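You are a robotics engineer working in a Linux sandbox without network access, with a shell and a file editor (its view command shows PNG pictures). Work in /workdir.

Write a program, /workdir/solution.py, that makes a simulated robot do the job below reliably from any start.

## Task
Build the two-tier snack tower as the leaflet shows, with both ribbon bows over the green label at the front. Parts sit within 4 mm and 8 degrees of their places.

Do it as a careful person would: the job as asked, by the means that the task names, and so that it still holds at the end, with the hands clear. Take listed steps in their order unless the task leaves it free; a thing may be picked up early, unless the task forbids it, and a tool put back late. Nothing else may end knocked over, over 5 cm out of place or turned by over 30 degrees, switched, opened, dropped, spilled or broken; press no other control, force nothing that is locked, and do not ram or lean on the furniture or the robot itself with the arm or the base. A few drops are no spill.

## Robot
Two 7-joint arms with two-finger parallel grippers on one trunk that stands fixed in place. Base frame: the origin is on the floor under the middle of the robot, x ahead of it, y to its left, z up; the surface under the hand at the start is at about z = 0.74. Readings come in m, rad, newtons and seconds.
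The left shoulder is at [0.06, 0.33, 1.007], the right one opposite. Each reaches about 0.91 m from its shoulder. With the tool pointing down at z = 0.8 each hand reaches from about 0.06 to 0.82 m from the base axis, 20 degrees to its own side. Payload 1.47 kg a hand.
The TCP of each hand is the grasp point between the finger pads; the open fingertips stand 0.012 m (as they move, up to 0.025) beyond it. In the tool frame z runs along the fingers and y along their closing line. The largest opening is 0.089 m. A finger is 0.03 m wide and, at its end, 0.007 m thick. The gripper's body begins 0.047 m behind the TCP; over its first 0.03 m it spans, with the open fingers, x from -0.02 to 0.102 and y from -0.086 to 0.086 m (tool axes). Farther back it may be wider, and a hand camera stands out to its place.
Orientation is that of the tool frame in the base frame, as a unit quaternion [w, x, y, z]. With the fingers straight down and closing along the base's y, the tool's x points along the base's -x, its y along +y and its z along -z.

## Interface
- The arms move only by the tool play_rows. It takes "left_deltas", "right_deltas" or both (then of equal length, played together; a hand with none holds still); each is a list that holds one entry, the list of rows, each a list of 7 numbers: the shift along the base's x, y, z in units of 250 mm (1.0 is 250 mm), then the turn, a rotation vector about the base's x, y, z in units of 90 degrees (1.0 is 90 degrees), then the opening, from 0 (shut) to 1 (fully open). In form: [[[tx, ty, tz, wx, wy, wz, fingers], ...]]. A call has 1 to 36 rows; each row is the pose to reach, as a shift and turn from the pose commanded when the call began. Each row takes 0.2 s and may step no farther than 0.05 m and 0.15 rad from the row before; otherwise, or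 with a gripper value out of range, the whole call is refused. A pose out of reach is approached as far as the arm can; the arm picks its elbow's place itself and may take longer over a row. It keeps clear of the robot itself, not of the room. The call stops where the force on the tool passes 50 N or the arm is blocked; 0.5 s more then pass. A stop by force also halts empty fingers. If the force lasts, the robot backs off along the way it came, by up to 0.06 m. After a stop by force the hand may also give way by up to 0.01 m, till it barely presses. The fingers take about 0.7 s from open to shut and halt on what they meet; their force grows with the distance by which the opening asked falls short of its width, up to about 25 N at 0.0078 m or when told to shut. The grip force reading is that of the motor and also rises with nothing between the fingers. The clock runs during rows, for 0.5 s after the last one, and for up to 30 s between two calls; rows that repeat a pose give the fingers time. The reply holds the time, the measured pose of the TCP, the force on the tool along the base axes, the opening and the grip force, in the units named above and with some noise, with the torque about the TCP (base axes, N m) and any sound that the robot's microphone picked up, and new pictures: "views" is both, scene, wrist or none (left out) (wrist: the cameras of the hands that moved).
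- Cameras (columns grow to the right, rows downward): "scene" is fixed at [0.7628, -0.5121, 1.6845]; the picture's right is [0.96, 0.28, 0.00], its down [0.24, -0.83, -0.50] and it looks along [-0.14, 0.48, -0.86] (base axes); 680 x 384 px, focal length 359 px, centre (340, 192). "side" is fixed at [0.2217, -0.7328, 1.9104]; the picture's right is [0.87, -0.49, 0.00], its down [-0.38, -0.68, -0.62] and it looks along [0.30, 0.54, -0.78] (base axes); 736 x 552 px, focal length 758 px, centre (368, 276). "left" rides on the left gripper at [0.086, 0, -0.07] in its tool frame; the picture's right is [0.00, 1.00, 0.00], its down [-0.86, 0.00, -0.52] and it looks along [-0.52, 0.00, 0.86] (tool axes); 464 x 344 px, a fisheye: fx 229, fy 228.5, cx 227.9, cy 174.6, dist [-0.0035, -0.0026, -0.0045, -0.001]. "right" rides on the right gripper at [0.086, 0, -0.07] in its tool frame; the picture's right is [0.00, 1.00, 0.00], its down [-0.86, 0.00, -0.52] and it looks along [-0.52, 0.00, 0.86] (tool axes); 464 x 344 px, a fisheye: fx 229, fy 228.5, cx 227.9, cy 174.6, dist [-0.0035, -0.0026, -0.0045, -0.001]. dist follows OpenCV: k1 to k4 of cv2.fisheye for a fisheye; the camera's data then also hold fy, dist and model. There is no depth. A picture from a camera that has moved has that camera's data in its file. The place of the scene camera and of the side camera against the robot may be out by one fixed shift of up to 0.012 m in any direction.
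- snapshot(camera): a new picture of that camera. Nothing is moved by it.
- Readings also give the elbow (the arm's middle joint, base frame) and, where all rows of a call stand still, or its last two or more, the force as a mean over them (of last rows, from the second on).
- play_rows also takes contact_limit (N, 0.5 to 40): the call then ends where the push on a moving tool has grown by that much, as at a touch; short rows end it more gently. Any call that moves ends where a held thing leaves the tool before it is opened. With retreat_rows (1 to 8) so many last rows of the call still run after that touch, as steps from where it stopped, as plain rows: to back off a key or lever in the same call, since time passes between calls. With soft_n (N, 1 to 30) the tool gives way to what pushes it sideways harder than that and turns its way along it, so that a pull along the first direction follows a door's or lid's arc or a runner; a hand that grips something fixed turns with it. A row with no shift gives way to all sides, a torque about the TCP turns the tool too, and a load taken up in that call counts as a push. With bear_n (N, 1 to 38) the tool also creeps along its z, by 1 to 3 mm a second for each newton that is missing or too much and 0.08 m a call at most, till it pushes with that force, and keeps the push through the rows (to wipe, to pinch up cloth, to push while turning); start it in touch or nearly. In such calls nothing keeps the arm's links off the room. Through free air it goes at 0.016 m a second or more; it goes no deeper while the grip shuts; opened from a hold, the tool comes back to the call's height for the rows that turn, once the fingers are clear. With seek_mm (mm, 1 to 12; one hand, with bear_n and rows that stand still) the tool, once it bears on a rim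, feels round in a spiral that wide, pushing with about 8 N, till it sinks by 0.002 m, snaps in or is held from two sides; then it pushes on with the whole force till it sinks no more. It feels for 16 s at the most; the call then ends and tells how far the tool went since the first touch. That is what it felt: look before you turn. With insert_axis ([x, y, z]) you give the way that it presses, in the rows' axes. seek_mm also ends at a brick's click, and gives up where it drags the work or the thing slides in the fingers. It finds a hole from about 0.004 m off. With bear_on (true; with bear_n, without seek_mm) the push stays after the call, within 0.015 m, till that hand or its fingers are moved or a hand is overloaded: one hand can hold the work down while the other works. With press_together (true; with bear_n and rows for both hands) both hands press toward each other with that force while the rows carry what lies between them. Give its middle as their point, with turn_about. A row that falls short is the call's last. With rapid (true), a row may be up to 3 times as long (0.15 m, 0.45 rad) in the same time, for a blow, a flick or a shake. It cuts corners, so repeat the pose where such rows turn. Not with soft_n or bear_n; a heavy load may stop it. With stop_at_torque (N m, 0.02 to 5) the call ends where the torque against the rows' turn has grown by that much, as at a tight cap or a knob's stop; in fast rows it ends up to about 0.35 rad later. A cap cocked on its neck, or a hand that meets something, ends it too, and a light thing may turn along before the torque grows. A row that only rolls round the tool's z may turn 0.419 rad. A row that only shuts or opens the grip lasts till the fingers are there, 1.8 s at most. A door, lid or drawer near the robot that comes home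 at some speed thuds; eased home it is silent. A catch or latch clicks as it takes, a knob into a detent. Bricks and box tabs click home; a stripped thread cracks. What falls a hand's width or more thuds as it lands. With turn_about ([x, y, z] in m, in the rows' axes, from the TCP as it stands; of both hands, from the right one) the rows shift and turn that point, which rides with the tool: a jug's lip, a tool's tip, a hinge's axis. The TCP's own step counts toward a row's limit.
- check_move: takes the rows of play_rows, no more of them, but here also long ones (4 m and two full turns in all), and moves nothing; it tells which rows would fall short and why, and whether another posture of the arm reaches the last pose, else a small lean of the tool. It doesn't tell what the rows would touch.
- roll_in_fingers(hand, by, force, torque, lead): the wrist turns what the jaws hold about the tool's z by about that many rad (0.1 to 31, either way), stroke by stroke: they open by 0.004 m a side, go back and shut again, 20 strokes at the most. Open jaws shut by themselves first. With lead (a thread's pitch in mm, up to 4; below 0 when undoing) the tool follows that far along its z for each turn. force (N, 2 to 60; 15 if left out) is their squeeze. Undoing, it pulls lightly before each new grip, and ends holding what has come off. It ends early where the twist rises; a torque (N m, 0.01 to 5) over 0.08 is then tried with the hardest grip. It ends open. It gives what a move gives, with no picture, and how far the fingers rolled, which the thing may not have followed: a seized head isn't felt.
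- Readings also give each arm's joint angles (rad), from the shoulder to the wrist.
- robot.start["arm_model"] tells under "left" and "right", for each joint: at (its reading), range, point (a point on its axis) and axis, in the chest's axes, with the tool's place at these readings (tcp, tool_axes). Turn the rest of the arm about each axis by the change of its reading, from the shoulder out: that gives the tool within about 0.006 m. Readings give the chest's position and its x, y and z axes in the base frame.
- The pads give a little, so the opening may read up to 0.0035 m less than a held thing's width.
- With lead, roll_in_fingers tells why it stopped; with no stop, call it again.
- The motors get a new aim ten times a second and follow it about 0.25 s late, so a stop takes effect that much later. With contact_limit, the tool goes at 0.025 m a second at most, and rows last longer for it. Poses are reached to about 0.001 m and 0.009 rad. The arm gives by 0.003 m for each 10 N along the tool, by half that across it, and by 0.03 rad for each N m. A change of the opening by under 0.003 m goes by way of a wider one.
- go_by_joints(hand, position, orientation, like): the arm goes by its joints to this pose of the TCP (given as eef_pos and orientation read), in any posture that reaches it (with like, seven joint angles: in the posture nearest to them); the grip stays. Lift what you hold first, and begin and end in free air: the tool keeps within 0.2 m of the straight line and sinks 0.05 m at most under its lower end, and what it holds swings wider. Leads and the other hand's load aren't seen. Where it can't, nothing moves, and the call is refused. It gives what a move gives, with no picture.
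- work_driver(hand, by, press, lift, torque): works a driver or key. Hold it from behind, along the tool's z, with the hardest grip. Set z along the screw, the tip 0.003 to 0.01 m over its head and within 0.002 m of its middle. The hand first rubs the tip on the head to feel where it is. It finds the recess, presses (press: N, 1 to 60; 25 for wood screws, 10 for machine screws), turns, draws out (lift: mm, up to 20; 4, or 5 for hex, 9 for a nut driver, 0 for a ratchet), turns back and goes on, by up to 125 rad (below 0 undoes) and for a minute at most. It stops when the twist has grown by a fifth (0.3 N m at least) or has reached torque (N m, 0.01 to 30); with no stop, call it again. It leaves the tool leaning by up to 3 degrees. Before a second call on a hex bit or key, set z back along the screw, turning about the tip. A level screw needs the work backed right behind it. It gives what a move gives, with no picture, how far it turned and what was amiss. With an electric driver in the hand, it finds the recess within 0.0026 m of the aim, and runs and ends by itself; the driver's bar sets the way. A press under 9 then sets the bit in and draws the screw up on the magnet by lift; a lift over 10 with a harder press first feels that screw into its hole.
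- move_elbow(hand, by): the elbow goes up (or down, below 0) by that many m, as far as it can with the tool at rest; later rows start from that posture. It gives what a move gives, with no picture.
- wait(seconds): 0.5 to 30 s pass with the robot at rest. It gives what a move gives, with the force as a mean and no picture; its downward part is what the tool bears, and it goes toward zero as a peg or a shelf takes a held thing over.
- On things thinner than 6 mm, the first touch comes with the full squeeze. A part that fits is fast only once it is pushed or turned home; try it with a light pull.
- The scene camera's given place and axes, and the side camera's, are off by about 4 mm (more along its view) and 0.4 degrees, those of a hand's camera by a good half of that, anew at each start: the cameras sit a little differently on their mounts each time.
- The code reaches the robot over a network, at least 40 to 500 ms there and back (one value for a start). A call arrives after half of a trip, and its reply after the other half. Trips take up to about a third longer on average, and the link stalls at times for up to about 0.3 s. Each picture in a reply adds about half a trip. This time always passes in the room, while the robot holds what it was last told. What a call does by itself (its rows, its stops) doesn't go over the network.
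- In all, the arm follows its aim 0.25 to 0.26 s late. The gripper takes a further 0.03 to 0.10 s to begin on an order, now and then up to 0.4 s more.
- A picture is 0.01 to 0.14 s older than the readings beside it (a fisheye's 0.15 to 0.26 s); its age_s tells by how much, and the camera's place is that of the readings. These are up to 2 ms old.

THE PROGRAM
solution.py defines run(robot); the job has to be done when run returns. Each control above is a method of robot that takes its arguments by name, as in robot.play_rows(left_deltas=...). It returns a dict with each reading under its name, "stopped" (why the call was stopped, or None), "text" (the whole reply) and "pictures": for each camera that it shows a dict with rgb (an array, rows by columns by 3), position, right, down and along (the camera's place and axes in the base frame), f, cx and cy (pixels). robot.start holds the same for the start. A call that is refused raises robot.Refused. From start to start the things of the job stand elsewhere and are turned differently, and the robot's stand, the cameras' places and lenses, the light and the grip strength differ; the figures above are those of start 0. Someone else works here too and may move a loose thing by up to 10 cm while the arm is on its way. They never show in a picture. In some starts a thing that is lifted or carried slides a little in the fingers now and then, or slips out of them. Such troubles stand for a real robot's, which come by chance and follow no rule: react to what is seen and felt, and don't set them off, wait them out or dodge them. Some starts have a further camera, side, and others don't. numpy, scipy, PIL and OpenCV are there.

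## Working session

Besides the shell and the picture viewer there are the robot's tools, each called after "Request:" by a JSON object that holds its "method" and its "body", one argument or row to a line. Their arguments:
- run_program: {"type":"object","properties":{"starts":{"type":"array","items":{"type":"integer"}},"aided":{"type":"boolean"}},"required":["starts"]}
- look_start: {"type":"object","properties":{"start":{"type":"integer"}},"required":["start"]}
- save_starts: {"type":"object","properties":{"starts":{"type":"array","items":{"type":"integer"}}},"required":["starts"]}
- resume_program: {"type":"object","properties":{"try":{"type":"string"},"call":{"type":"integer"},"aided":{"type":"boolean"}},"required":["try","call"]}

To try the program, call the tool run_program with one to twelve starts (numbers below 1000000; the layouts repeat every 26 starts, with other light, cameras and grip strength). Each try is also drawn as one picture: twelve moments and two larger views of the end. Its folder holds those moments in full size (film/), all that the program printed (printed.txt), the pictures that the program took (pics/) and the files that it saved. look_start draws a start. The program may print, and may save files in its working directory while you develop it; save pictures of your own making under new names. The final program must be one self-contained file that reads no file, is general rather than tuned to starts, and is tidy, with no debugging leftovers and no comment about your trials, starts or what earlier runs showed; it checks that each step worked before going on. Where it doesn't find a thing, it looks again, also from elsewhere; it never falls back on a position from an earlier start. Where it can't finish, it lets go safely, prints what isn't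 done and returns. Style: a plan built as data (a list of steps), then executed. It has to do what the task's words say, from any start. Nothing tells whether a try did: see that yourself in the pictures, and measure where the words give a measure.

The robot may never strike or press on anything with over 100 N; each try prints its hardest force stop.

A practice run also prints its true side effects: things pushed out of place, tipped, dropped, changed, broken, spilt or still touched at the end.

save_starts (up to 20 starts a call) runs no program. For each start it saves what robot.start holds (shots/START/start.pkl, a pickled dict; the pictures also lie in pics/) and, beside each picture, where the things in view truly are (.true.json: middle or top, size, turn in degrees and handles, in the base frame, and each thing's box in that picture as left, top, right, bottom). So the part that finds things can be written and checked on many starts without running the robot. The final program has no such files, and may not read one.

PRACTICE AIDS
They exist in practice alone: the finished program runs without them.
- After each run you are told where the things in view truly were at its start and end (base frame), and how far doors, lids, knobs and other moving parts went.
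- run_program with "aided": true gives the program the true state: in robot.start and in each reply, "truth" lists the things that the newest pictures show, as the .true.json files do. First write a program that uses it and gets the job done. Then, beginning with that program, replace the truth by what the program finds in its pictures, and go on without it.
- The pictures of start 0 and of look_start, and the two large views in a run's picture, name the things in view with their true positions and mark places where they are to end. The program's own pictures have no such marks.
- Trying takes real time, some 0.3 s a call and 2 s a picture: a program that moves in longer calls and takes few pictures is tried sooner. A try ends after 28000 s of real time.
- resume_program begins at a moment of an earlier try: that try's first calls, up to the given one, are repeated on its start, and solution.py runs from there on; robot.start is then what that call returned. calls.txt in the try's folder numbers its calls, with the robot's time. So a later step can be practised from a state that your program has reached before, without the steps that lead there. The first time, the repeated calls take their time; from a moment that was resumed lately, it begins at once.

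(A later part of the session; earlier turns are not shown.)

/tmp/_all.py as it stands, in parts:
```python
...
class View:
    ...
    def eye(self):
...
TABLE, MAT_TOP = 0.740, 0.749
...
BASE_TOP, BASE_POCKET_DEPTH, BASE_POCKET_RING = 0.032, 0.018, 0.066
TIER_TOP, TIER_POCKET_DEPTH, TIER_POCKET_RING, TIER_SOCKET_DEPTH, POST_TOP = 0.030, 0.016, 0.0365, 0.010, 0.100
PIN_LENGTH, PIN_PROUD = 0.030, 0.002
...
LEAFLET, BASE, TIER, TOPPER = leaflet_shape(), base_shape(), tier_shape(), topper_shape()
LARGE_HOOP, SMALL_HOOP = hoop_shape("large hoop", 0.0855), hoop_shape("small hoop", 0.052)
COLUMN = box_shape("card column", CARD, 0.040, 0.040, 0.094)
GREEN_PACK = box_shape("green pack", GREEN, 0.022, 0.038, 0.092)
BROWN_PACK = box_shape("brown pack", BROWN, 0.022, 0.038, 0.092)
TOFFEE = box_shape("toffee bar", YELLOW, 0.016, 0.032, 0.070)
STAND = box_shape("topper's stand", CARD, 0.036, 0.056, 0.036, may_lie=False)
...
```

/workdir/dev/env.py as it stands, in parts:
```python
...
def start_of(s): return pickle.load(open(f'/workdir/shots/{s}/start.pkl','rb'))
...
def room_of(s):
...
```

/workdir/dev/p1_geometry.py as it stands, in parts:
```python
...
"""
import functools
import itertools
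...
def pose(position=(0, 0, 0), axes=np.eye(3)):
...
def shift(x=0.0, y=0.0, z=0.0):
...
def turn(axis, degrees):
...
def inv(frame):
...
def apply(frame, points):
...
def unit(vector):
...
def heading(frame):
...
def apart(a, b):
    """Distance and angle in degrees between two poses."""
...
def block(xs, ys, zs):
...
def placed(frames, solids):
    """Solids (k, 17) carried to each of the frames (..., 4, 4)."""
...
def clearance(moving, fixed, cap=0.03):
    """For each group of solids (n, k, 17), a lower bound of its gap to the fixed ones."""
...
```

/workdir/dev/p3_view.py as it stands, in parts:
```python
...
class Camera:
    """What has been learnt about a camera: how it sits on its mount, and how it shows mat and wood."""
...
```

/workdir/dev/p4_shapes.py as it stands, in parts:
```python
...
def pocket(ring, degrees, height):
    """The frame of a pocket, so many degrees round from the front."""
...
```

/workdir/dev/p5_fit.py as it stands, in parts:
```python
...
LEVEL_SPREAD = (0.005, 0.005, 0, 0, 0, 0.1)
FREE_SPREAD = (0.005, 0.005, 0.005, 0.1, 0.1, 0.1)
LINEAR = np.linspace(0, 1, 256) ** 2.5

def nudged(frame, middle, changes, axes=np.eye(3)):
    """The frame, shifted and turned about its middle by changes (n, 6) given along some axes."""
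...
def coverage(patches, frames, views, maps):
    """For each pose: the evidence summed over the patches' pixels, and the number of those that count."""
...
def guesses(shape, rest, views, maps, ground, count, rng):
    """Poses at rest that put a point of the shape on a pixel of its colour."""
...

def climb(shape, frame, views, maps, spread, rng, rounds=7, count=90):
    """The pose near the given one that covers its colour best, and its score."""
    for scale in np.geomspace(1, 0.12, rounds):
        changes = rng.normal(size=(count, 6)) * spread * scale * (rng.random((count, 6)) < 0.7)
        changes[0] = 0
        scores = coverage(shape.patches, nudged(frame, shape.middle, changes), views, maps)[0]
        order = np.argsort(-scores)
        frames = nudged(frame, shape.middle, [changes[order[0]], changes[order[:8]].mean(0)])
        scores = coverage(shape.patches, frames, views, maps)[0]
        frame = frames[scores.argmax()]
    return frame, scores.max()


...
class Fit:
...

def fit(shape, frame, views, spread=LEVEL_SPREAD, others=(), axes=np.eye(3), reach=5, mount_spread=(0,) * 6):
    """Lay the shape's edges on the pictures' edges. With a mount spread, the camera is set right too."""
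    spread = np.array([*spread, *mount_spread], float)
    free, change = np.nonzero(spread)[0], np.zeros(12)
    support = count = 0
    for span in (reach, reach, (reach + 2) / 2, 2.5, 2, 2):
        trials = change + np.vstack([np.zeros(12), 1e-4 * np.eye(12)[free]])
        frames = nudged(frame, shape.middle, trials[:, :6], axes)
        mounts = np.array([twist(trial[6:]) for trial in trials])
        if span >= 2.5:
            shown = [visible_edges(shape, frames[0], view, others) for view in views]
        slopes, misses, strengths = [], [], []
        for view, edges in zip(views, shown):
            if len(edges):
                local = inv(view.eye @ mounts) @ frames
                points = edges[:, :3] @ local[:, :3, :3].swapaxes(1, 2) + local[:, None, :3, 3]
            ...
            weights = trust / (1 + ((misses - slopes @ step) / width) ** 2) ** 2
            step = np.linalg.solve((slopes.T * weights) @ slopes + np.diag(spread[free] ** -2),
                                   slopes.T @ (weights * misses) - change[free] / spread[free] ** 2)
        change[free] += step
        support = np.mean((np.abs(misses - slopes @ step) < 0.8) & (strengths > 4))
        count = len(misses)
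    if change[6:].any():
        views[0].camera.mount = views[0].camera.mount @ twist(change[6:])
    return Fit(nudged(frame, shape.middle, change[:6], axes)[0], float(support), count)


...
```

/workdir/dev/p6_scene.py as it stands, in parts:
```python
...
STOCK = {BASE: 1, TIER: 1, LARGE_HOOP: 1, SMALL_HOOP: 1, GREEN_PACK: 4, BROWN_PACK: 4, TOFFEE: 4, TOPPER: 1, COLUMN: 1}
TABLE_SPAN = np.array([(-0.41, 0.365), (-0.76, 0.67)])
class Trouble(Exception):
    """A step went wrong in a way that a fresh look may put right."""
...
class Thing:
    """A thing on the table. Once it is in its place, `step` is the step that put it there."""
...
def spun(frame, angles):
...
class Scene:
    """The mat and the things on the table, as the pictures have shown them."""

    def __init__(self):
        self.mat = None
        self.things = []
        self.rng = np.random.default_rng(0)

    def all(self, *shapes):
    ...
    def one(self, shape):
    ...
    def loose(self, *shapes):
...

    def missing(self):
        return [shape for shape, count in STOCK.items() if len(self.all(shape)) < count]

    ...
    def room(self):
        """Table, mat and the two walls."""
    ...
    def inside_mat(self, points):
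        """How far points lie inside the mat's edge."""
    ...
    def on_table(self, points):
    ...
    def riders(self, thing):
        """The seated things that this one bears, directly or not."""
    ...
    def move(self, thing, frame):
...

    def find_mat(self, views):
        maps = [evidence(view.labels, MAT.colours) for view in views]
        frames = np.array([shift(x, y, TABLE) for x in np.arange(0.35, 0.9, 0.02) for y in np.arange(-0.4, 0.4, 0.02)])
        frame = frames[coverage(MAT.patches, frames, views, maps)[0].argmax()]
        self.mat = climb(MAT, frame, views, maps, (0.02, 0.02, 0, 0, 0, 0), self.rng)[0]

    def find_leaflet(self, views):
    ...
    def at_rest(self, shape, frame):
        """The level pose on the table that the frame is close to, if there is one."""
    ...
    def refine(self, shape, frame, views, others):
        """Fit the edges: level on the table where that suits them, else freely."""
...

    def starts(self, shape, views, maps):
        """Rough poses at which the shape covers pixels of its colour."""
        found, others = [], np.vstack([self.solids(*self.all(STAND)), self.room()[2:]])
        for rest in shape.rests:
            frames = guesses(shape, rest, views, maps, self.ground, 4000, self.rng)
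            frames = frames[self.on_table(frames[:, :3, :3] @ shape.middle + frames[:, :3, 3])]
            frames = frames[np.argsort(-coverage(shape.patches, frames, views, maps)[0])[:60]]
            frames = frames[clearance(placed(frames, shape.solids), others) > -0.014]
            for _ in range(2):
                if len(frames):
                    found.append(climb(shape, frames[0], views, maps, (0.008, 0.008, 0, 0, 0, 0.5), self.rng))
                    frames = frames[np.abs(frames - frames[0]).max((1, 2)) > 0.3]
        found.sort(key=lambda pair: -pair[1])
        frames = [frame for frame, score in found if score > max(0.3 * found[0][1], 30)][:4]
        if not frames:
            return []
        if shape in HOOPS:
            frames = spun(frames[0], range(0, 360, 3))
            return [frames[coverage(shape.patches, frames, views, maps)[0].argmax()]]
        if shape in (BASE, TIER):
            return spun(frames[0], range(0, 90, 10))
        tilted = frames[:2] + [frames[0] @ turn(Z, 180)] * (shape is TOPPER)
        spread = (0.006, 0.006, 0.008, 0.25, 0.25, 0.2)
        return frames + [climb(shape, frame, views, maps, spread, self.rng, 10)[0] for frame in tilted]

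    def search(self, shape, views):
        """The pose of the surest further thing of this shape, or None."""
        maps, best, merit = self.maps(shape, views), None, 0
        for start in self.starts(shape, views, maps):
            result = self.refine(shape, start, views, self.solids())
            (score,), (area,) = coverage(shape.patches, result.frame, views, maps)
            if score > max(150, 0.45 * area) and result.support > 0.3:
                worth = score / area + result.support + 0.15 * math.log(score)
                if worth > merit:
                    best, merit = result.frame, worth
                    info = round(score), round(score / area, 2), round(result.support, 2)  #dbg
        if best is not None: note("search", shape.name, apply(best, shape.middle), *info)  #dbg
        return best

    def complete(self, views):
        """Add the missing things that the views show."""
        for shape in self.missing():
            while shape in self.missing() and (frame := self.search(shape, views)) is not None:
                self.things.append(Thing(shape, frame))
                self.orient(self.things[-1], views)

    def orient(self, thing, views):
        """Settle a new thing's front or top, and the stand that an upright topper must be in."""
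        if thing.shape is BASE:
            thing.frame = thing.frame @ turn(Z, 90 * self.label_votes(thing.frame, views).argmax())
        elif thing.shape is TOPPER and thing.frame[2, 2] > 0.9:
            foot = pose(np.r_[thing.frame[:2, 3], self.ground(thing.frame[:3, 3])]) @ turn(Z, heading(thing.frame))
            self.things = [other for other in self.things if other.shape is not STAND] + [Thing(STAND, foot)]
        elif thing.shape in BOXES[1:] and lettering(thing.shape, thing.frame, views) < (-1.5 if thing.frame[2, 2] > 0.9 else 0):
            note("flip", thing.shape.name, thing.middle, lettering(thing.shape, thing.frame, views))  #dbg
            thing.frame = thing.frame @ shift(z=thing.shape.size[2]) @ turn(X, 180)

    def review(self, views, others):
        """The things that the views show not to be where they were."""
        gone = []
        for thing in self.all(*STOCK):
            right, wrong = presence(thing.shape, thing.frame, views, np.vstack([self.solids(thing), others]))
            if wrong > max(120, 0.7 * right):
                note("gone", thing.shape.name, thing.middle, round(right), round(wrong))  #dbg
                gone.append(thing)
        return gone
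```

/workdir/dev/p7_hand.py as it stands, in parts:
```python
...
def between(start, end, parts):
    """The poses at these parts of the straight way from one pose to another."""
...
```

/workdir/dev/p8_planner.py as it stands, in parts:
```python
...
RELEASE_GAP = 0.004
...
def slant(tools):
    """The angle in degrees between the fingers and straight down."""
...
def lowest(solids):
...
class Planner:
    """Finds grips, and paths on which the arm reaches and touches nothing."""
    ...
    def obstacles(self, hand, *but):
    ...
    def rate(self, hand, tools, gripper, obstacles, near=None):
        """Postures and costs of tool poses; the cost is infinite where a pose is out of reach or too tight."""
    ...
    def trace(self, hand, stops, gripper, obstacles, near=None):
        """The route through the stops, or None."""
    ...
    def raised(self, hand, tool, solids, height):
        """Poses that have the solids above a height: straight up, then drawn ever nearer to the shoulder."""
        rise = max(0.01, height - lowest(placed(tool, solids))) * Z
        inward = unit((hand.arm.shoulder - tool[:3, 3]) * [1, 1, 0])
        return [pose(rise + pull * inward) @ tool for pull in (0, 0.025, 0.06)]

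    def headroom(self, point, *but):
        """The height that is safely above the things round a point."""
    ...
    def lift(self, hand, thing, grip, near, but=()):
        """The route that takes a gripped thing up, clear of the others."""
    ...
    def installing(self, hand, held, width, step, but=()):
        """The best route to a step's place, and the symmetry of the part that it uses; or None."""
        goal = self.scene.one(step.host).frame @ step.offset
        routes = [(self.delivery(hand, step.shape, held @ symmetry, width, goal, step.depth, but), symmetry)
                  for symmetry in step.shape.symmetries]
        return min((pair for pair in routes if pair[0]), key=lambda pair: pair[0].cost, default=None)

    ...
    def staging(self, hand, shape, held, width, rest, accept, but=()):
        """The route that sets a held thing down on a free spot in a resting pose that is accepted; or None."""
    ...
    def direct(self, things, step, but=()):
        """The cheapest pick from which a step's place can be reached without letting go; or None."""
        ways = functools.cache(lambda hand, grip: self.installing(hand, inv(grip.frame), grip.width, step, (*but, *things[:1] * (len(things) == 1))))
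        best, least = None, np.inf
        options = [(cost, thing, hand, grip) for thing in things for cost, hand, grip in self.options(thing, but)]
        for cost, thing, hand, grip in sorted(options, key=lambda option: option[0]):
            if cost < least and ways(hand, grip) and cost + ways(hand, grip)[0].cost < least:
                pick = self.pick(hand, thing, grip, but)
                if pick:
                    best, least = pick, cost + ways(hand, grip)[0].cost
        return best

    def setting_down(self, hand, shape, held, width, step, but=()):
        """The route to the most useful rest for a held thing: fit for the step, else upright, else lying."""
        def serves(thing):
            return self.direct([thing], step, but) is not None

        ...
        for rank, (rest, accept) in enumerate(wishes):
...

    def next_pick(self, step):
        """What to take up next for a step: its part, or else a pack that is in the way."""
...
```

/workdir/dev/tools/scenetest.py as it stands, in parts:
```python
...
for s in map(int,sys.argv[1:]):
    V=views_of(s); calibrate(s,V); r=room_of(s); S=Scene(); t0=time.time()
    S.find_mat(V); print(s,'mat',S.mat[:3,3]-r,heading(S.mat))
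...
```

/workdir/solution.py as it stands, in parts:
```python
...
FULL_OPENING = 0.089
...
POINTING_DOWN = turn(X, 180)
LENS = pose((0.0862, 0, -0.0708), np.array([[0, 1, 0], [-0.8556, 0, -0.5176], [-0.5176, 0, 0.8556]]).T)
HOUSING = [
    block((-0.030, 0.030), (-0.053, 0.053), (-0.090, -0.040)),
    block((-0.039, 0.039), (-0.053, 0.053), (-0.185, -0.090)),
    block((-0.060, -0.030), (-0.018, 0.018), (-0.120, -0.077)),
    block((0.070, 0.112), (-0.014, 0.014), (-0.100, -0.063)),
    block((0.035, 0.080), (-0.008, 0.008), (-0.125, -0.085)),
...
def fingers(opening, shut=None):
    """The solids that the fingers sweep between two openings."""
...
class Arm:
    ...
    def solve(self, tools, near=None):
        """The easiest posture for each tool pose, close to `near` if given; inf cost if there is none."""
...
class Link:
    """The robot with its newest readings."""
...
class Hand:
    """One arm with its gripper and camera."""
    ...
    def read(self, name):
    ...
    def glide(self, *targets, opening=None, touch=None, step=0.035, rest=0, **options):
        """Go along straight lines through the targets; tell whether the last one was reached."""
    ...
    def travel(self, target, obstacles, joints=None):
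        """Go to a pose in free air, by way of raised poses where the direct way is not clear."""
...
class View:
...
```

```bash
cd /workdir/dev; python3 - <<'E'
s=open('p5_fit.py').read()
s=s.replace("def climb(shape, frame, views, maps, spread, rng, rounds=7, count=90):","def climb(shape, frame, views, maps, spread, rng, rounds=7, axes=np.eye(3)):")
s=s.replace("""        changes = rng.normal(size=(count, 6)) * spread * scale * (rng.random((count, 6)) < 0.7)""","""        changes = rng.normal(size=(90, 6)) * spread * scale * (rng.random((90, 6)) < 0.7)""")
s=s.replace("nudged(frame, shape.middle, changes), views","nudged(frame, shape.middle, changes, axes), views")
s=s.replace("[changes[order[0]], changes[order[:8]].mean(0)])","[changes[order[0]], changes[order[:8]].mean(0)], axes)")
s=s.replace('''def fit(shape, frame, views, spread=LEVEL_SPREAD, others=(), axes=np.eye(3), reach=5, mount_spread=(0,) * 6):
    """Lay the shape's edges on the pictures' edges. With a mount spread, the camera is set right too."""
''','''def fit(shape, frame, views, spread=LEVEL_SPREAD, others=(), reach=5, pivot=None, mount_spread=(0,) * 6):
    """Lay the shape's edges on the pictures' edges.

    The spread tells how far the pose may be out, about the shape's middle or along the axes of a
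    pivot frame. With a mount spread, the camera's place on its mount is set right too.
    """
    middle, axes = (shape.middle, np.eye(3)) if pivot is None else (apply(inv(frame), pivot[:3, 3]), pivot[:3, :3])
''')
s=s.replace("frames = nudged(frame, shape.middle, trials[:, :6], axes)","frames = nudged(frame, middle, trials[:, :6], axes)")
s=s.replace("return Fit(nudged(frame, shape.middle, change[:6], axes)[0], float(support), count)","return Fit(nudged(frame, middle, change[:6], axes)[0], float(support), count)")
open('p5_fit.py','w').write(s)

s=open('p6_scene.py').read()
s=s.replace('''    def __init__(self):
        self.mat = None''','''    def __init__(self, plan):
        self.plan, self.mat = plan, None''')
s=s.replace('''    def find_mat(self''','''    def open_steps(self):
        return [step for step in self.plan if step.host and not any(thing.step is step for thing in self.things)]

    def place(self, step):
        """The pose that a step's part is to have; None while what bears it is not in its own place."""
        hosts = [thing for thing in self.all(step.host) if thing.step or thing.shape is BASE]
        return hosts[0].frame @ step.offset if hosts else None

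    def recognise(self):
        """Mark the loose things that sit in a step's place."""
        for step in self.plan:
            if step in self.open_steps() and (place := self.place(step)) is not None:
                for thing, symmetry in itertools.product(self.loose(step.shape), step.shape.symmetries):
                    distance, angle = apart(thing.frame @ symmetry @ pose(step.shape.middle), place @ pose(step.shape.middle))
                    if distance < 0.0037 and angle < 7:
                        thing.frame, thing.step = thing.frame @ symmetry, step
                        break

    def find_mat(self''')
a=s.index("    def starts(self"); b=s.index("        found.sort(key")
s=s[:a]+'''    def starts(self, shape, views, maps):
        """Rough poses at which the shape covers pixels of its colour, on the table or on the tower."""
        found, others = [], np.vstack([self.solids(*self.all(STAND)), self.room()[2:]])
        towers = [thing for thing in self.all(BASE) if self.riders(thing)]
        for rest, height in itertools.product(shape.rests, (0, BASE_TOP, 0.106) if towers else (0,)):
            frames = guesses(shape, shift(z=height) @ rest, views, maps, self.ground, 4000, self.rng)
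            middles = frames[:, :3, :3] @ shape.middle + frames[:, :3, 3]
            frames = frames[np.linalg.norm((middles - towers[0].middle)[:, :2], axis=1) < 0.12 if height else self.on_table(middles)]
            frames = frames[np.argsort(-coverage(shape.patches, frames, views, maps)[0])[:60]]
            frames = frames[clearance(placed(frames, shape.solids), others) > -0.014]
            for _ in range(2):
                if len(frames):
                    found.append(climb(shape, frames[0], views, maps, (0.008, 0.008, 0, 0, 0, 0.5), self.rng))
                    frames = frames[np.abs(frames - frames[0]).max((1, 2)) > 0.3]
'''+s[b:]
s=s.replace("self.rng, 10)[0] for frame in tilted]","self.rng, 10)[0] for frame in tilted]")
s=s.replace('''        for start in self.starts(shape, views, maps):
            result = self.refine(shape, start, views, self.solids())
''','''        places = [self.place(step) for step in self.open_steps() if step.shape is shape]
        results = [fit(shape, place, views, SEATED_SPREAD, self.solids()) for place in places if place is not None]
        for result in results + [self.refine(shape, start, views, self.solids()) for start in self.starts(shape, views, maps)]:
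''')
s=s.replace('''                self.orient(self.things[-1], views)
''','''                self.orient(self.things[-1], views)
                self.recognise()
''')
s=s.replace("elif thing.shape is TOPPER and thing.frame[2, 2] > 0.9:","elif thing.shape is TOPPER and thing.frame[2, 2] > 0.9 and thing.frame[2, 3] < MAT_TOP + 0.05:")
s+='''    def update(self, views, others):
        """Forget what has left its place and look for all that is missing. A moved base takes its load along."""
        gone = self.review(views, others)
        for base in [thing for thing in gone if thing.shape is BASE and self.riders(thing)]:
            things, self.things = self.things, [thing for thing in self.things if thing is not base and not thing.step]
            frame, self.things = self.search(BASE, views), things
            if frame is not None:
                self.move(base, min(spun(frame, range(0, 360, 90)), key=lambda turned: apart(turned, base.frame)[1]))
                gone = self.review(views, others)
        self.things = [thing for thing in self.things if thing not in gone]
        self.complete(views)


'''
s=s.replace("        return gone\n\n\n    def update","        return gone\n\n    def update")
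s=s.replace('''    def missing(self):
        return [shape for shape, count in STOCK.items() if len(self.all(shape)) < count]''','''    def missing(self):
        return [shape for shape, count in STOCK.items() if len(self.all(shape)) + self.carried.count(shape) < count]''')
s=s.replace("        self.things = []\n        self.rng","        self.things, self.carried = [], []\n        self.rng")
open('p6_scene.py','w').write(s)
s=open('p5_fit.py').read()
s=s.replace("LINEAR =","SEATED_SPREAD = (0.002, 0.002, 0.001, 0.02, 0.02, 0.04)\nHELD_SPREAD = (0.002, 0.0007, 0.0015, 0.006, 0.03, 0.006)\nLINEAR =")
open('p5_fit.py','w').write(s)

s=open('p8_planner.py').read()
s=s.replace("goal = self.scene.one(step.host).frame @ step.offset","goal = self.scene.place(step)")
s=s.replace("rise = max(0.01, height - lowest(placed(tool, solids))) * Z","rise = max(0.01, height - lowest(placed(tool, [*solids, *HOUSING]))) * Z")
s=s.replace('''        ways = functools.cache(lambda hand, grip: self.installing(hand, inv(grip.frame), grip.width, step, (*but, *things[:1] * (len(things) == 1))))
''','''        away = (*but, *things) if len(things) == 1 else but
        ways = functools.cache(lambda hand, grip: self.installing(hand, inv(grip.frame), grip.width, step, away))
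''')
a=s.index("    def setting_down("); b=s.index("    def next_pick(")
s=s[:a]+'''    def setting_down(self, hand, shape, held, width, step, but=(), may_lie=True):
        """The route to the most useful rest for a held thing: fit for the step, else upright, else lying."""
        def serves(thing):
            return self.direct([thing], step, but) is not None

        upright = [shift(z=-lowest(np.array(shape.solids))) @ end for end in shape.symmetries[::4]]
        lying = [rest @ symmetry for rest in shape.rests[1:] for symmetry in shape.symmetries[:4] if may_lie]
        wishes = [(rest, serves) for rest in upright if step and step.shape is shape and shape is not TOPPER]
        wishes += [(rest, self.options) for rest in upright + lying]
        routes = (self.staging(hand, shape, held, width, rest, accept, but) for rest, accept in wishes)
        return next(filter(None, routes), None)

    def indirect(self, things, step, but=()):
        """The cheapest pick after which the thing can be stood on a free spot, or else laid there; or None."""
        options = [(cost + (min(slant(symmetry @ grip.frame) for symmetry in thing.shape.symmetries) / 40) ** 2, thing, hand, grip)
                   for thing in things for cost, hand, grip in self.options(thing, but)]
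        options.sort(key=lambda option: option[0])
        for may_lie, (_, thing, hand, grip) in itertools.product((False, True), options[:30]):
            pick = self.pick(hand, thing, grip, but)
            if pick and self.setting_down(hand, thing.shape, inv(grip.frame), grip.width, step, (*but, thing), may_lie):
                return pick
        return None

    def base_goal(self):
        """Where the base should stand: label to the front, and shifted a little if that helps the work."""
        base = self.scene.one(BASE)
        here = base.frame[:3, 3]
        points = here + level(np.vstack([(0, 0), circle(0.022, 12), circle(0.044, 24)]), 0)
        rooms = clearance(placed(np.array([pose(point) for point in points]), BASE.solids), self.scene.solids(base))
        strain = np.max([np.linalg.norm((points - hand.arm.shoulder)[:, :2], axis=1) for hand in self.hands], 0)
        costs = (np.maximum(strain - 0.66, 0) + 2 * np.maximum(0.075 - self.scene.inside_mat(points), 0)
                 + 0.2 * np.linalg.norm(points - here, axis=1) + np.maximum(0.025 - rooms, 0))
        costs[1:] += np.where(rooms[1:] < 0.012, np.inf, 0)
        if abs(heading(base.frame)) < 12 and costs[0] - costs.min() < 0.045:
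            return base.frame
        return pose(points[costs.argmin()])

    def base_move(self, goal):
        """A pick of the base, and the stops of the tool that carry it toward its goal."""
        base = self.scene.one(BASE)
        for part in (1, 1 / 2, 1 / 3):
            frames = between(base.frame, goal, np.linspace(0, part, 9))
            found = []
            for _, hand, grip in self.options(base):
                stops = [shift(z=0.012) @ frame @ grip.frame for frame in frames]
                route = self.trace(hand, stops, fingers(grip.opening), self.obstacles(hand, base))
                pick = route and self.pick(hand, base, grip)
                if pick and np.abs(pick.route.joints - route.joints)[3:].max() < 0.8:
                    found.append((route.cost, pick, stops))
            if found:
                return min(found, key=lambda option: option[0])[1:]
        raise Trouble("no grip on the base was found")

'''+s[b:]
open('p8_planner.py','w').write(s)
E
cat > p9_builder.py <<'E'
# ---------------------------------------------------------------- the plan

@dataclass(eq=False)
class Step:
    """A part, what bears it, its place in that thing's frame, and how deep it slides in on its way there."""
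    words: str
    shape: Shape
    host: Shape = None
    offset: np.ndarray = None
    depth: float = 0.0


def ring_of(shape, host, radius, top, depth, sides):
    return [Step(f"the {shape.name} at the {side} of the {host.name}", shape, host, pocket(radius, angle, top - depth), depth)
            for side, angle in sides.items()]


SIDES = {"back": 180, "right": 90, "left": 270, "front": 0}
CORNERS = {"back right": 135, "back left": 225, "front right": 45, "front left": 315}
PLAN = [
    Step("the base with its label to the front", BASE),
    Step("the column in the base's middle", COLUMN, BASE, shift(z=BASE_TOP - BASE_POCKET_DEPTH), BASE_POCKET_DEPTH),
    *ring_of(GREEN_PACK, BASE, BASE_POCKET_RING, BASE_TOP, BASE_POCKET_DEPTH, SIDES),
    *ring_of(BROWN_PACK, BASE, BASE_POCKET_RING, BASE_TOP, BASE_POCKET_DEPTH, CORNERS),
    Step("the large hoop round the packs", LARGE_HOOP, BASE, shift(z=BASE_TOP), GREEN_PACK.size[2] - BASE_POCKET_DEPTH),
    Step("the upper tier on the column", TIER, COLUMN, shift(z=COLUMN.size[2] - TIER_SOCKET_DEPTH), TIER_SOCKET_DEPTH),
    *ring_of(TOFFEE, TIER, TIER_POCKET_RING, TIER_TOP, TIER_POCKET_DEPTH, SIDES),
    Step("the small hoop round the bars", SMALL_HOOP, TIER, shift(z=TIER_TOP), TOFFEE.size[2] - TIER_POCKET_DEPTH),
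    Step("the crescent in the post", TOPPER, TIER, shift(z=POST_TOP + PIN_PROUD), PIN_LENGTH - PIN_PROUD),
]

# The hands' cameras survey the table from these places, counted from the mat's middle: x, y, heading, tilt.
SURVEY = {
    "right": [(-0.17, -0.12, 0, 35), (-0.13, -0.36, 20, 35), (0.10, -0.34, 0, 35), (0.06, -0.14, 30, 30)],
    "left": [(-0.17, 0.16, 0, 35), (-0.12, 0.44, 0, 35), (-0.02, 0.27, 0, 25), (0.09, 0.47, 0, 30),
             (0.14, 0.27, 0, 35), (0.08, 0.06, -30, 30)],
}
SURVEY_HEIGHT = 1.06


# ---------------------------------------------------------------- looking about

class Lookout:
    """Moves the hands through free air and keeps the scene up to date."""

    def __init__(self, robot):
        self.link = Link(robot)
        self.hands = [Hand(self.link, side) for side in ("right", "left")]
        self.scene = Scene(PLAN)
        self.planner = Planner(self.scene, self.hands)

    def other(self, hand):
        return next(other for other in self.hands if other is not hand)

    def airspace(self, hand):
        """What a travelling hand keeps off: all that is known, and the height that any loose thing can have."""
        (near, far), sides = TABLE_SPAN
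        unknown = [block((near, far), sides, (0, 0.114))]
        if not self.scene.all(LEAFLET):
            unknown.append(block((0.25, far), (-0.29, 0.29), (0, 0.28)))
        return np.vstack([self.scene.room(), placed(self.scene.mat, unknown), self.scene.solids(), self.other(hand).solids()[0]])

    def park(self, hand):
        if apart(hand.aim, hand.home)[0] > 0.01:
            hand.travel(hand.home, hand.arm.solve(hand.home)[0][0], self.airspace(hand))

    def go(self, hand, target, joints):
        self.park(self.other(hand))
        hand.travel(target, joints, self.airspace(hand))

    def look(self, hand):
        return hand.look(*self.other(hand).solids()[0], *placed(hand.tool, hand.load)[:0])

    def look_from(self, hand, place, yaw, tilt):
        """A picture from about this place of the camera, in a list that is empty if there is no way there."""
        inward = unit((hand.arm.shoulder - place) * [1, 1, 0])
        changes = list(itertools.product((0, 0.03, 0.06, 0.1, 0.15), (0, 0.05), (0, 20, -20), (0, 10, -10, 20)))
        tools = np.array([pose(place + pull * inward + rise * Z) @ turn(Z, yaw + spin) @ turn(Y, -tilt - lean)
                          @ POINTING_DOWN @ pose(-LENS[:3, 3]) for pull, rise, spin, lean in changes])
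        self.park(self.other(hand))
        joints, costs = self.planner.rate(hand, tools, [*fingers(hand.width), *hand.load], self.airspace(hand))
        costs = 0.3 * costs + np.abs(changes) @ [20, 10, 0.03, 0.04]
        for index in np.argsort(costs)[:3]:
            if np.isfinite(costs[index]):
                with contextlib.suppress(Trouble):
                    self.go(hand, tools[index], joints[index])
                    if not hand.held and hand.opening < FULL_OPENING:
                        hand.glide(opening=FULL_OPENING)
                    return [self.look(hand)]
        return []

    def sweep(self, offset=(0, 0), spin=0):
        """Pictures of the whole table."""
        return [view for hand in self.hands for x, y, yaw, tilt in SURVEY[hand.side]
                for view in self.look_from(hand, np.r_[self.scene.mat[:2, 3] + (x, y) + offset, SURVEY_HEIGHT], yaw + spin, tilt)]

    def circle(self, point, distance=0.13):
        """Pictures of a point from three sides."""
        hand = min(self.hands, key=lambda hand: np.linalg.norm(hand.arm.shoulder - point) + bool(hand.held))
        bearing = math.degrees(math.atan2(*(point - hand.arm.shoulder)[1::-1]))
        height, views = max(SURVEY_HEIGHT, self.planner.headroom(point) + 0.17), []
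        for back, aside, spin in ((0.2, 1, -20), (1, 0, 0), (0.2, -1, 20)):
            place = np.r_[point[:2], height] + turn(Z, bearing)[:3, :3] @ (-back * distance, aside * distance, 0)
            views += self.look_from(hand, place, bearing + spin, 30 + 15 * back)
        return views

    def calibrate(self, views):
        """Learn from the base, seen from three sides, how each camera sits on its hand; tell whether that worked."""
        base = self.scene.search(BASE, views)
        if base is None:
            return False
        for hand in self.hands[::-1]:
            bearing = math.degrees(math.atan2(*(base[:3, 3] - hand.arm.shoulder)[1::-1]))
            for spin, ahead, tilt in ((-100, 0.05, 10), (0, 0.02, 25), (100, 0.05, 10)):
                place = apply(pose(base[:3, 3] * [1, 1, 0]) @ turn(Z, bearing + spin), (ahead, 0, 1.0))
                views += self.look_from(hand, place, bearing + spin, tilt)
            own, frame = [view for view in views if view.camera is hand.camera], base
            hand.camera.mount = pose()
            for reach in (8, 3):
                result = fit(BASE, frame, own, reach=reach, mount_spread=(0.003, 0.003, 0.005, 0.005, 0.005, 0.005))
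                frame = result.frame
            note("calibrated", hand.side, len(own), frame[:3, 3], heading(frame), result.support, hand.camera.mount[:3, 3])  #dbg
            if result.support < 0.75:
                return False
        return True

    def survey(self):
        """Find the mat, set the cameras right and find all the parts."""
        pictures = self.link.state["pictures"]
        arms = [row for hand in self.hands for row in hand.solids()[0]]
        self.scene.find_mat([View(picture, Camera(), arms) for picture in pictures.values()])
        note("mat", self.scene.mat[:3, 3])  #dbg
        for offset, spin in (((0, 0), 0), ((-0.04, 0.05), -15), ((-0.03, -0.06), 15)):
            views = self.sweep(offset, spin)
            if self.calibrate(views):
                break
        self.scene.find_mat(views)
        self.scene.find_leaflet(views)
        self.scene.complete(views)
        self.refresh()

    def update(self, views):
        self.scene.carried = [hand.held.shape for hand in self.hands if hand.held]
        self.scene.update(views, np.zeros((0, 17)))

    def refresh(self, *points):
        """Look closely at these points, and then all over the table for whatever is still missing."""
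        for point in points:
            self.update(self.circle(point))
        for offset, spin in (((0, 0), 0), ((-0.04, 0.06), -20)):
            if self.scene.missing():
                note("missing", [shape.name for shape in self.scene.missing()])  #dbg
                self.update(self.sweep(offset, spin))


# ---------------------------------------------------------------- building

class Builder(Lookout):
    """Carries out the plan."""

    def __init__(self, robot):
        super().__init__(robot)
        self.suspects = []

    def inspect(self, hand):
        """A picture, after making sure that it shows the things where they are thought to be."""
        view = self.look(hand)
        gone = self.scene.review([view], placed(hand.tool, hand.load))
        if gone:
            self.suspects = [thing.middle for thing in gone if thing.shape is BASE][:1] or [gone[0].middle]
            raise Trouble(f"the {gone[0].shape.name} is not where it was")
        return view

    def track(self, thing, view, hand, spread):
        """Fit a thing anew; tell whether the picture bears it out."""
        result = fit(thing.shape, thing.frame, [view], spread, np.vstack([self.scene.solids(thing), placed(hand.tool, hand.load)]))
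        note("track", thing.shape.name, (result.frame - thing.frame)[:3, 3] * 1e3, apart(result.frame, thing.frame)[1], result.support, result.count)  #dbg
        if result.support > 0.4 and result.count > 12:
            self.scene.move(thing, result.frame)
        return result.support > 0.4

    def measure(self, hand, view):
        """Find how the held part sits in the fingers; tell how far that is from what was thought."""
        shape, tool = hand.held.shape, hand.tool
        pads, expected, others = tool @ shift(z=0.012), tool @ hand.held.frame, self.scene.solids()
        maps = self.scene.maps(shape, [view])
        spread = np.array(HELD_SPREAD) * ((1, 1, 1, 1, 1, 1) if shape in BOXES else (1, 1, 1, 2, 1, 4))
        best = fit(shape, expected, [view], spread, others, pivot=pads)
        slid = [pads @ shift(z=along) @ turn(Y, angle) @ inv(pads) @ expected for along in (0, 0.005, 0.011) for angle in (-7, 0, 7)]
        slid.append(climb(shape, expected, [view], maps, (0.008, 0, 0.006, 0, 0.15, 0), self.scene.rng, 9, tool[:3, :3])[0])
        rival = max((fit(shape, start, [view], 2 * spread, others, pivot=pads) for start in slid), key=lambda result: result.support)
        note("measure", shape.name, best.support, best.count, rival.support, (inv(tool) @ best.frame - hand.held.frame)[:3, 3] * 1e3, apart(best.frame, expected)[1], (inv(tool) @ rival.frame - hand.held.frame)[:3, 3] * 1e3, apart(rival.frame, expected)[1])  #dbg
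        if rival.support > best.support + 0.1:
            best = rival
        if best.support > 0.35:
            hand.held.frame = inv(tool) @ best.frame
        distance, angle = apart(tool @ hand.held.frame, expected)
        return distance + 0.001 * angle

    def fetch(self, pick):
        """Grip a thing after a close look at it, and lift it."""
        hand, thing, grip = pick.route.hand, pick.thing, pick.grip
        self.suspects = [thing.middle]
        note("fetch", hand.side, thing.shape.name, thing.middle, "slant", slant(thing.frame @ grip.frame), grip.width, grip.gap, pick.route.cost)  #dbg
        self.go(hand, pick.route.stops[0], pick.route.joints)
        hand.glide(opening=grip.opening)
        view = self.inspect(hand)
        level = self.scene.at_rest(thing.shape, thing.frame) is not None and thing.shape is not TOPPER
        if not self.track(thing, view, hand, np.array(LEVEL_SPREAD if level else SEATED_SPREAD) * 0.7):
            self.scene.things.remove(thing)
            raise Trouble(f"the {thing.shape.name} looks different from close by")
        pick = self.planner.pick(hand, thing, grip)
        if not pick:
            raise Trouble(f"the {thing.shape.name} cannot be gripped as planned")
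        hand.glide(*pick.route.stops[:2], step=0.02, rest=1)
        if not hand.glide(pick.route.stops[2], step=0.005, contact_limit=3.5):
            hand.glide(pick.route.stops[1])
            raise Trouble(f"the fingers met something at the {thing.shape.name}")
        hand.glide(opening=0)
        note("gripped", hand.width - grip.width, (hand.tool - hand.aim)[:3, 3] * 1e3, apart(hand.tool, hand.aim)[1], hand.read("force"))  #dbg
        if not -0.006 < hand.width - grip.width < 0.004:
            self.let_go(hand, grip.opening)
            raise Trouble(f"the fingers missed the {thing.shape.name}")
        self.scene.things.remove(thing)
        held = inv(hand.tool) @ thing.frame
        hand.held = Thing(thing.shape, shift(y=-apply(held, grip.frame[:3, 3])[1]) @ inv(grip.frame)
                          if False else pose((inv(hand.tool) @ hand.aim)[:3, 3] * [1, 0, 1]) @ inv(grip.frame))
        hand.glide(*pick.lift.stops[1:2], step=0.008)
        if pick.lift.stops[2:]:
            hand.glide(*pick.lift.stops[2:], step=0.02)

    def let_go(self, hand, opening):
        """Open the fingers and draw them back; a held thing stays where it is. Returns that thing."""
        thing = hand.held and Thing(hand.held.shape, hand.tool @ hand.held.frame)
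        hand.held = None
        hand.glide(opening=opening)
        hand.glide(hand.aim @ shift(z=-0.035), step=0.012)
        if thing:
            self.scene.things.append(thing)
        self.rise(hand)
        return thing

    def rise(self, hand):
        """Go up until the gripper and its load are above the things round them."""
        solids, height = [*fingers(hand.width), *hand.load], self.planner.headroom(hand.aim[:3, 3])
        if lowest(placed(hand.aim, solids + HOUSING)) < height - 0.003:
            tops = self.planner.raised(hand, hand.aim, solids, height)
            hand.glide(tops[int(np.isfinite(hand.arm.solve(tops, hand.joints)[1]).argmax())], step=0.02)

    def steer(self, hand, goal, **options):
        """Move the held part to a pose, allowing for how far the tool stands off its aim."""
        return hand.glide(goal @ inv(hand.held.frame) @ inv(hand.tool) @ hand.aim, **options)

    def set_down(self, hand, step):
        """Stand or lay the held thing on a free spot."""
        for _ in range(3):
            route = self.planner.setting_down(hand, hand.held.shape, hand.held.frame, hand.width, step)
            if not route:
                raise Trouble(f"there is no place to put the {hand.held.shape.name} down")
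            goal = route.stops[-1] @ hand.held.frame
            self.suspects = [(goal[:3, 3] + hand.tool[:3, 3]) / 2]
            note("set down", goal[:3, 3], goal[:3, 2], slant(route.stops[-1]))  #dbg
            self.go(hand, route.stops[0], route.joints)
            self.suspects = [goal[:3, 3]]
            if self.measure(hand, self.inspect(hand)) < 0.008:
                break
        self.steer(hand, shift(z=0.012) @ goal, step=0.02, rest=1)
        self.steer(hand, shift(z=-0.008) @ goal, step=0.002, contact_limit=2)
        note("down at", (hand.tool @ hand.held.frame - goal)[:3, 3] * 1e3)  #dbg
        hand.held.frame = inv(hand.tool) @ goal
        thing = self.let_go(hand, hand.width + 2 * RELEASE_GAP + 0.002)
        if self.track(thing, view := self.inspect(hand), hand, LEVEL_SPREAD) and thing.shape in BOXES:
            self.scene.orient(thing, [view])

    def sight(self, hand, step):
        """Take a picture and fit both the held part and what is to bear it; tell how far the part has slid."""
        view = self.inspect(hand)
        base, host = self.scene.one(BASE), self.scene.one(step.host)
        self.track(base, view, hand, np.array(LEVEL_SPREAD) * 0.5)
        if host is not base:
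            self.track(host, view, hand, np.array(SEATED_SPREAD) * 0.5)
        return self.measure(hand, view)

    def align(self, hand, step):
        """Bring the held part above its place; tell whether its hold allows that."""
        for _ in range(4):
            way = self.planner.installing(hand, hand.held.frame, hand.width, step)
            if not way:
                return False
            route, hand.held.frame = way[0], hand.held.frame @ way[1]
            self.suspects = [(route.stops[0][:3, 3] + hand.tool[:3, 3]) / 2]
            if step.shape is TIER:
                self.go(hand, shift(z=0.01) @ pose(-0.09 * unit(route.stops[0][:3, 0] * [1, 1, 0])) @ route.stops[0], route.joints)
                self.sight(hand, step)
                hand.glide(route.stops[0], step=0.02)
            else:
                self.go(hand, route.stops[0], route.joints)
            self.suspects = [self.scene.place(step)[:3, 3]]
            if self.sight(hand, step) < 0.006:
                return True
        return False

    def insert(self, hand, step):
        """Lower the held part into its place, looking again whenever it meets the rim; tell whether it went in."""
        self.steer(hand, shift(z=step.depth + 0.005) @ self.scene.place(step), step=0.015, rest=1)
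        for nudge in ((0, 0), (0, 0), (0, 0), *circle(0.0013, 4), *circle(0.0022, 6)):
            if not any(nudge):
                self.sight(hand, step)
            goal = shift(*nudge) @ self.scene.place(step)
            height = min((hand.tool @ hand.held.frame - goal)[2, 3], step.depth + 0.004)
            note("off", (hand.tool @ hand.held.frame - goal)[:3, 3] * 1e3, apart(hand.tool @ hand.held.frame, goal)[1])  #dbg
            self.steer(hand, shift(z=height) @ goal, rest=1)
            note("now", (hand.tool @ hand.held.frame - goal)[:3, 3] * 1e3, apart(hand.tool @ hand.held.frame, goal)[1])  #dbg
            self.steer(hand, shift(z=-0.002) @ goal, step=0.0025, contact_limit=3)
            gap = (hand.tool @ hand.held.frame - goal)[2, 3]
            note("INSERT", step.words, (hand.tool @ hand.held.frame - goal)[:3, 3] * 1e3, apart(hand.tool @ hand.held.frame, goal)[1], hand.read("force"))  #dbg
            if gap < 0.004:
                return True
            hand.glide(shift(z=0.004) @ hand.aim)
        self.rise(hand)
        return False

    def install(self, hand, step):
        """Put the held part in its place and check it there; tell whether it left the hand."""
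        if not (self.align(hand, step) and self.insert(hand, step)):
            return False
        hand.held.frame = inv(hand.tool) @ self.scene.place(step)
        thing = self.let_go(hand, hand.width + 2 * RELEASE_GAP)
        self.scene.recognise()
        view = self.inspect(hand)
        self.track(self.scene.one(BASE), view, hand, np.array(LEVEL_SPREAD) * 0.5)
        seen = self.track(thing, view, hand, SEATED_SPREAD)
        thing.step = None
        self.scene.recognise()
        if not seen or thing.step is not step:
            self.scene.things.remove(thing)
            raise Trouble(f"{step.words} does not sit right")
        return True

    def turn_base(self):
        """Turn the base's label to the front, and draw the base a little into reach where that helps."""
        goal = self.planner.base_goal()
        for _ in range(4):
            distance, angle = apart(self.scene.one(BASE).frame, goal)
            if distance < 0.012 and angle < 5:
                return
            pick, stops = self.planner.base_move(goal)
            hand = pick.route.hand
            self.fetch(pick)
            hand.glide(*stops[1:], step=0.01, rest=1)
            hand.glide(shift(z=-0.016) @ hand.aim, step=0.003, contact_limit=6)
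            frame = hand.tool @ hand.held.frame
            hand.held.frame = inv(hand.tool) @ shift(*frame[:2, 3], MAT_TOP) @ turn(Z, heading(frame))
            base = self.let_go(hand, pick.grip.opening)
            self.suspects = [base.middle]
            self.track(base, self.inspect(hand), hand, LEVEL_SPREAD)

    def advance(self, step):
        """One pick and one placing on the way to a step's end."""
        if step.shape is BASE:
            return self.turn_base()
        if self.scene.place(step) is None:
            raise Trouble(f"the {step.host.name} is not in its place")
        if not any(hand.held for hand in self.hands):
            self.fetch(self.planner.next_pick(step))
        hand = next(hand for hand in self.hands if hand.held)
        if hand.held.shape is not step.shape or not self.install(hand, step):
            self.set_down(hand, step)

    def recover(self):
        """After trouble: get the hands up and see how things stand now."""
        with contextlib.suppress(Trouble):
            for hand in self.hands:
                self.rise(hand)
            points, self.suspects = self.suspects, []
            self.refresh(*points)

    def build(self):
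        """Work through the plan, always at its first open step; tell which steps are left."""
        self.survey()
        pending, tries = PLAN[:1], collections.Counter()
        while steps := pending + self.scene.open_steps():
            step = steps[0]
            tries[step] += 1
            if tries[step] > 9:
                break
            note("STEP", step.words, self.link.state["clock"])  #dbg
            try:
                self.advance(step)
                pending = []
            except Trouble as trouble:
                print(f"Trouble with {step.words}: {trouble}.")
                self.recover()
        return steps

    def withdraw(self):
        """Put down what is still held and take the hands away."""
        for hand in self.hands:
            with contextlib.suppress(Trouble):
                if hand.held:
                    self.set_down(hand, None)
            with contextlib.suppress(Trouble):
                self.rise(hand)
                self.park(hand)


def run(robot):
    robot = Recorder(robot)  #dbg
    builder = Builder(robot)
    Recorder.builder = builder  #dbg
    left = builder.build()
    builder.withdraw()
    for step in left:
        print(f"Not done: {step.words}.")
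    if not left:
        print("The tower is built.")
    audit(builder)  #dbg
E
sed -i 's/^import functools$/import collections\nimport contextlib\nimport functools/' p1_geometry.py
python3 - <<'E'
s=open('/workdir/dev/p9_builder.py').read()
a=s.index("        held = inv(hand.tool) @ thing.frame\n"); b=s.index("        hand.glide(*pick.lift.stops[1:2]")
s=s[:a]+"        hand.held = Thing(thing.shape, pose((inv(hand.tool) @ hand.aim)[:3, 3] * [1, 0, 1]) @ inv(grip.frame))\n"+s[b:]
s=s.replace(", *placed(hand.tool, hand.load)[:0])",")")
open('/workdir/dev/p9_builder.py','w').write(s)
E
cat > p0_debug.py <<'E'
import pickle as _pk, time as _tm
def note(*a):
    import numpy as np
    f=lambda x: np.array2string(x,precision=(4 if np.abs(x).max()<1.2 and x.size==3 and abs(x[2])>.5 else 2) if np.abs(x).max()>.05 else 4,suppress_small=True,separator=' ') if isinstance(x,np.ndarray) and x.ndim else (f'{float(x):.3g}' if isinstance(x,(float,np.floating,np.ndarray)) else str(x))
    print(f'[{Recorder.count}]',*map(f,a),flush=True)
class Recorder:
    count=0; builder=None; enabled=True
    def __init__(s,robot):
        s.robot=robot; s.start=robot.start; s.Refused=robot.Refused; s.f=open('record.pkl','wb') if Recorder.enabled else None; s.save('start',{},robot.start)
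    def save(s,name,args,r):
        import cv2
        if not s.f: return
        r=dict(r)
        if r.get('pictures'): r['pictures']={k:{**p,'rgb':cv2.imencode('.png',p['rgb'])[1]} for k,p in r['pictures'].items()}
        _pk.dump((name,args,r),s.f); s.f.flush()
    def __getattr__(s,name):
        def call(**args):
            Recorder.count+=1
            try: r=getattr(s.robot,name)(**args)
            except s.Refused as e:
                s.save(name,args,{'refused':str(e)}); raise
            s.save(name,args,r)
            for l in str(r.get('text','')).split('\n'):
                if 'sound' in l.lower() or 'thud' in l: note('SOUND',l[:100])
            return r
        return call
def audit(b):
    r=b.link.call('snapshot',camera='scene')
    note('cpu',_tm.process_time(),'clock',r['clock'])
E
cat > build.sh <<'E'
#!/bin/bash
cd /workdir/dev
if [ "$1" = final ]; then cat p[1-9]_*.py | grep -v '#dbg$' > ../solution.py; else cat p0_debug.py p[1-9]_*.py > ../solution.py; fi
python3 -m py_compile ../solution.py && wc -l ../solution.py; rm -rf ../__pycache__
E
chmod +x build.sh; sed -i 's/S=Scene()/S=Scene(PLAN)/' tools/scenetest.py
cat > /tmp/t.py <<'E'
import sys,time; sys.path.insert(0,'/workdir/dev')
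from env import *
class R:
    def __init__(s,st): s.start=st
for s in range(26):
    st=start_of(s); b=Builder(R(st)); arms=[row for hand in b.hands for row in hand.solids()[0]]
    out=[]
    for keys in (list(st['pictures']),['scene','left','right'],['scene']):
        b.scene.find_mat([View(st['pictures'][k],Camera(),arms) for k in keys]); out.append((b.scene.mat[:2,3]-room_of(s)[:2]).round(3))
    print(s,*out)
E
python3 /tmp/t.py
```

```text
0 [-0.013 -0.   ] [-0.014  0.003] [-0.014  0.003]
1 [-0.002 -0.   ] [-0.005 -0.001] [-0.006 -0.   ]
2 [-0.     0.013] [-0.012  0.   ] [-0.012  0.   ]
3 [-0.009  0.02 ] [-0.009  0.008] [-0.009  0.008]
4 [-0.009 -0.003] [-0.012 -0.003] [-0.012 -0.003]
5 [-0.004 -0.007] [-0.005  0.007] [-0.005  0.007]
6 [-0.002 -0.007] [-0.005 -0.009] [-0.005 -0.009]
7 [ 0.007 -0.004] [ 0.007 -0.01 ] [ 0.007 -0.009]
8 [-0.011 -0.005] [-0.019 -0.01 ] [-0.019 -0.01 ]
9 [ 0.006 -0.   ] [ 0.005 -0.   ] [0.004 0.   ]
10 [ 0.004 -0.003] [ 0.007 -0.002] [ 0.007 -0.002]
11 [-0.012  0.002] [-0.01 -0.01] [-0.01  -0.009]
12 [-0.009 -0.008] [-0.015 -0.007] [-0.015 -0.007]
13 [0.003 0.01 ] [-0.003 -0.002] [-0.003 -0.002]
14 [-0.008  0.004] [-0.006  0.   ] [-0.006  0.   ]
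15 [-0.004  0.008] [-0.006  0.003] [-0.006  0.003]
16 [0.002 0.001] [ 0.002 -0.003] [ 0.003 -0.003]
17 [-0.009 -0.005] [-0.005 -0.009] [-0.005 -0.009]
18 [-0.     0.001] [-0.004 -0.001] [-0.003 -0.001]
19 [-0.012 -0.015] [-0.013 -0.015] [-0.013 -0.015]
20 [-0.009 -0.008] [-0.006 -0.019] [-0.006 -0.019]
21 [ 0.002 -0.009] [0.007 0.   ] [ 0.007 -0.   ]
22 [-0.011  0.001] [-0.016  0.002] [-0.016  0.002]
23 [0.006 0.003] [-0.002  0.006] [-0.002  0.006]
24 [-0.003  0.013] [0.    0.002] [0.    0.002]
25 [-0.012  0.004] [-0.013  0.   ] [-0.013 -0.   ]
```

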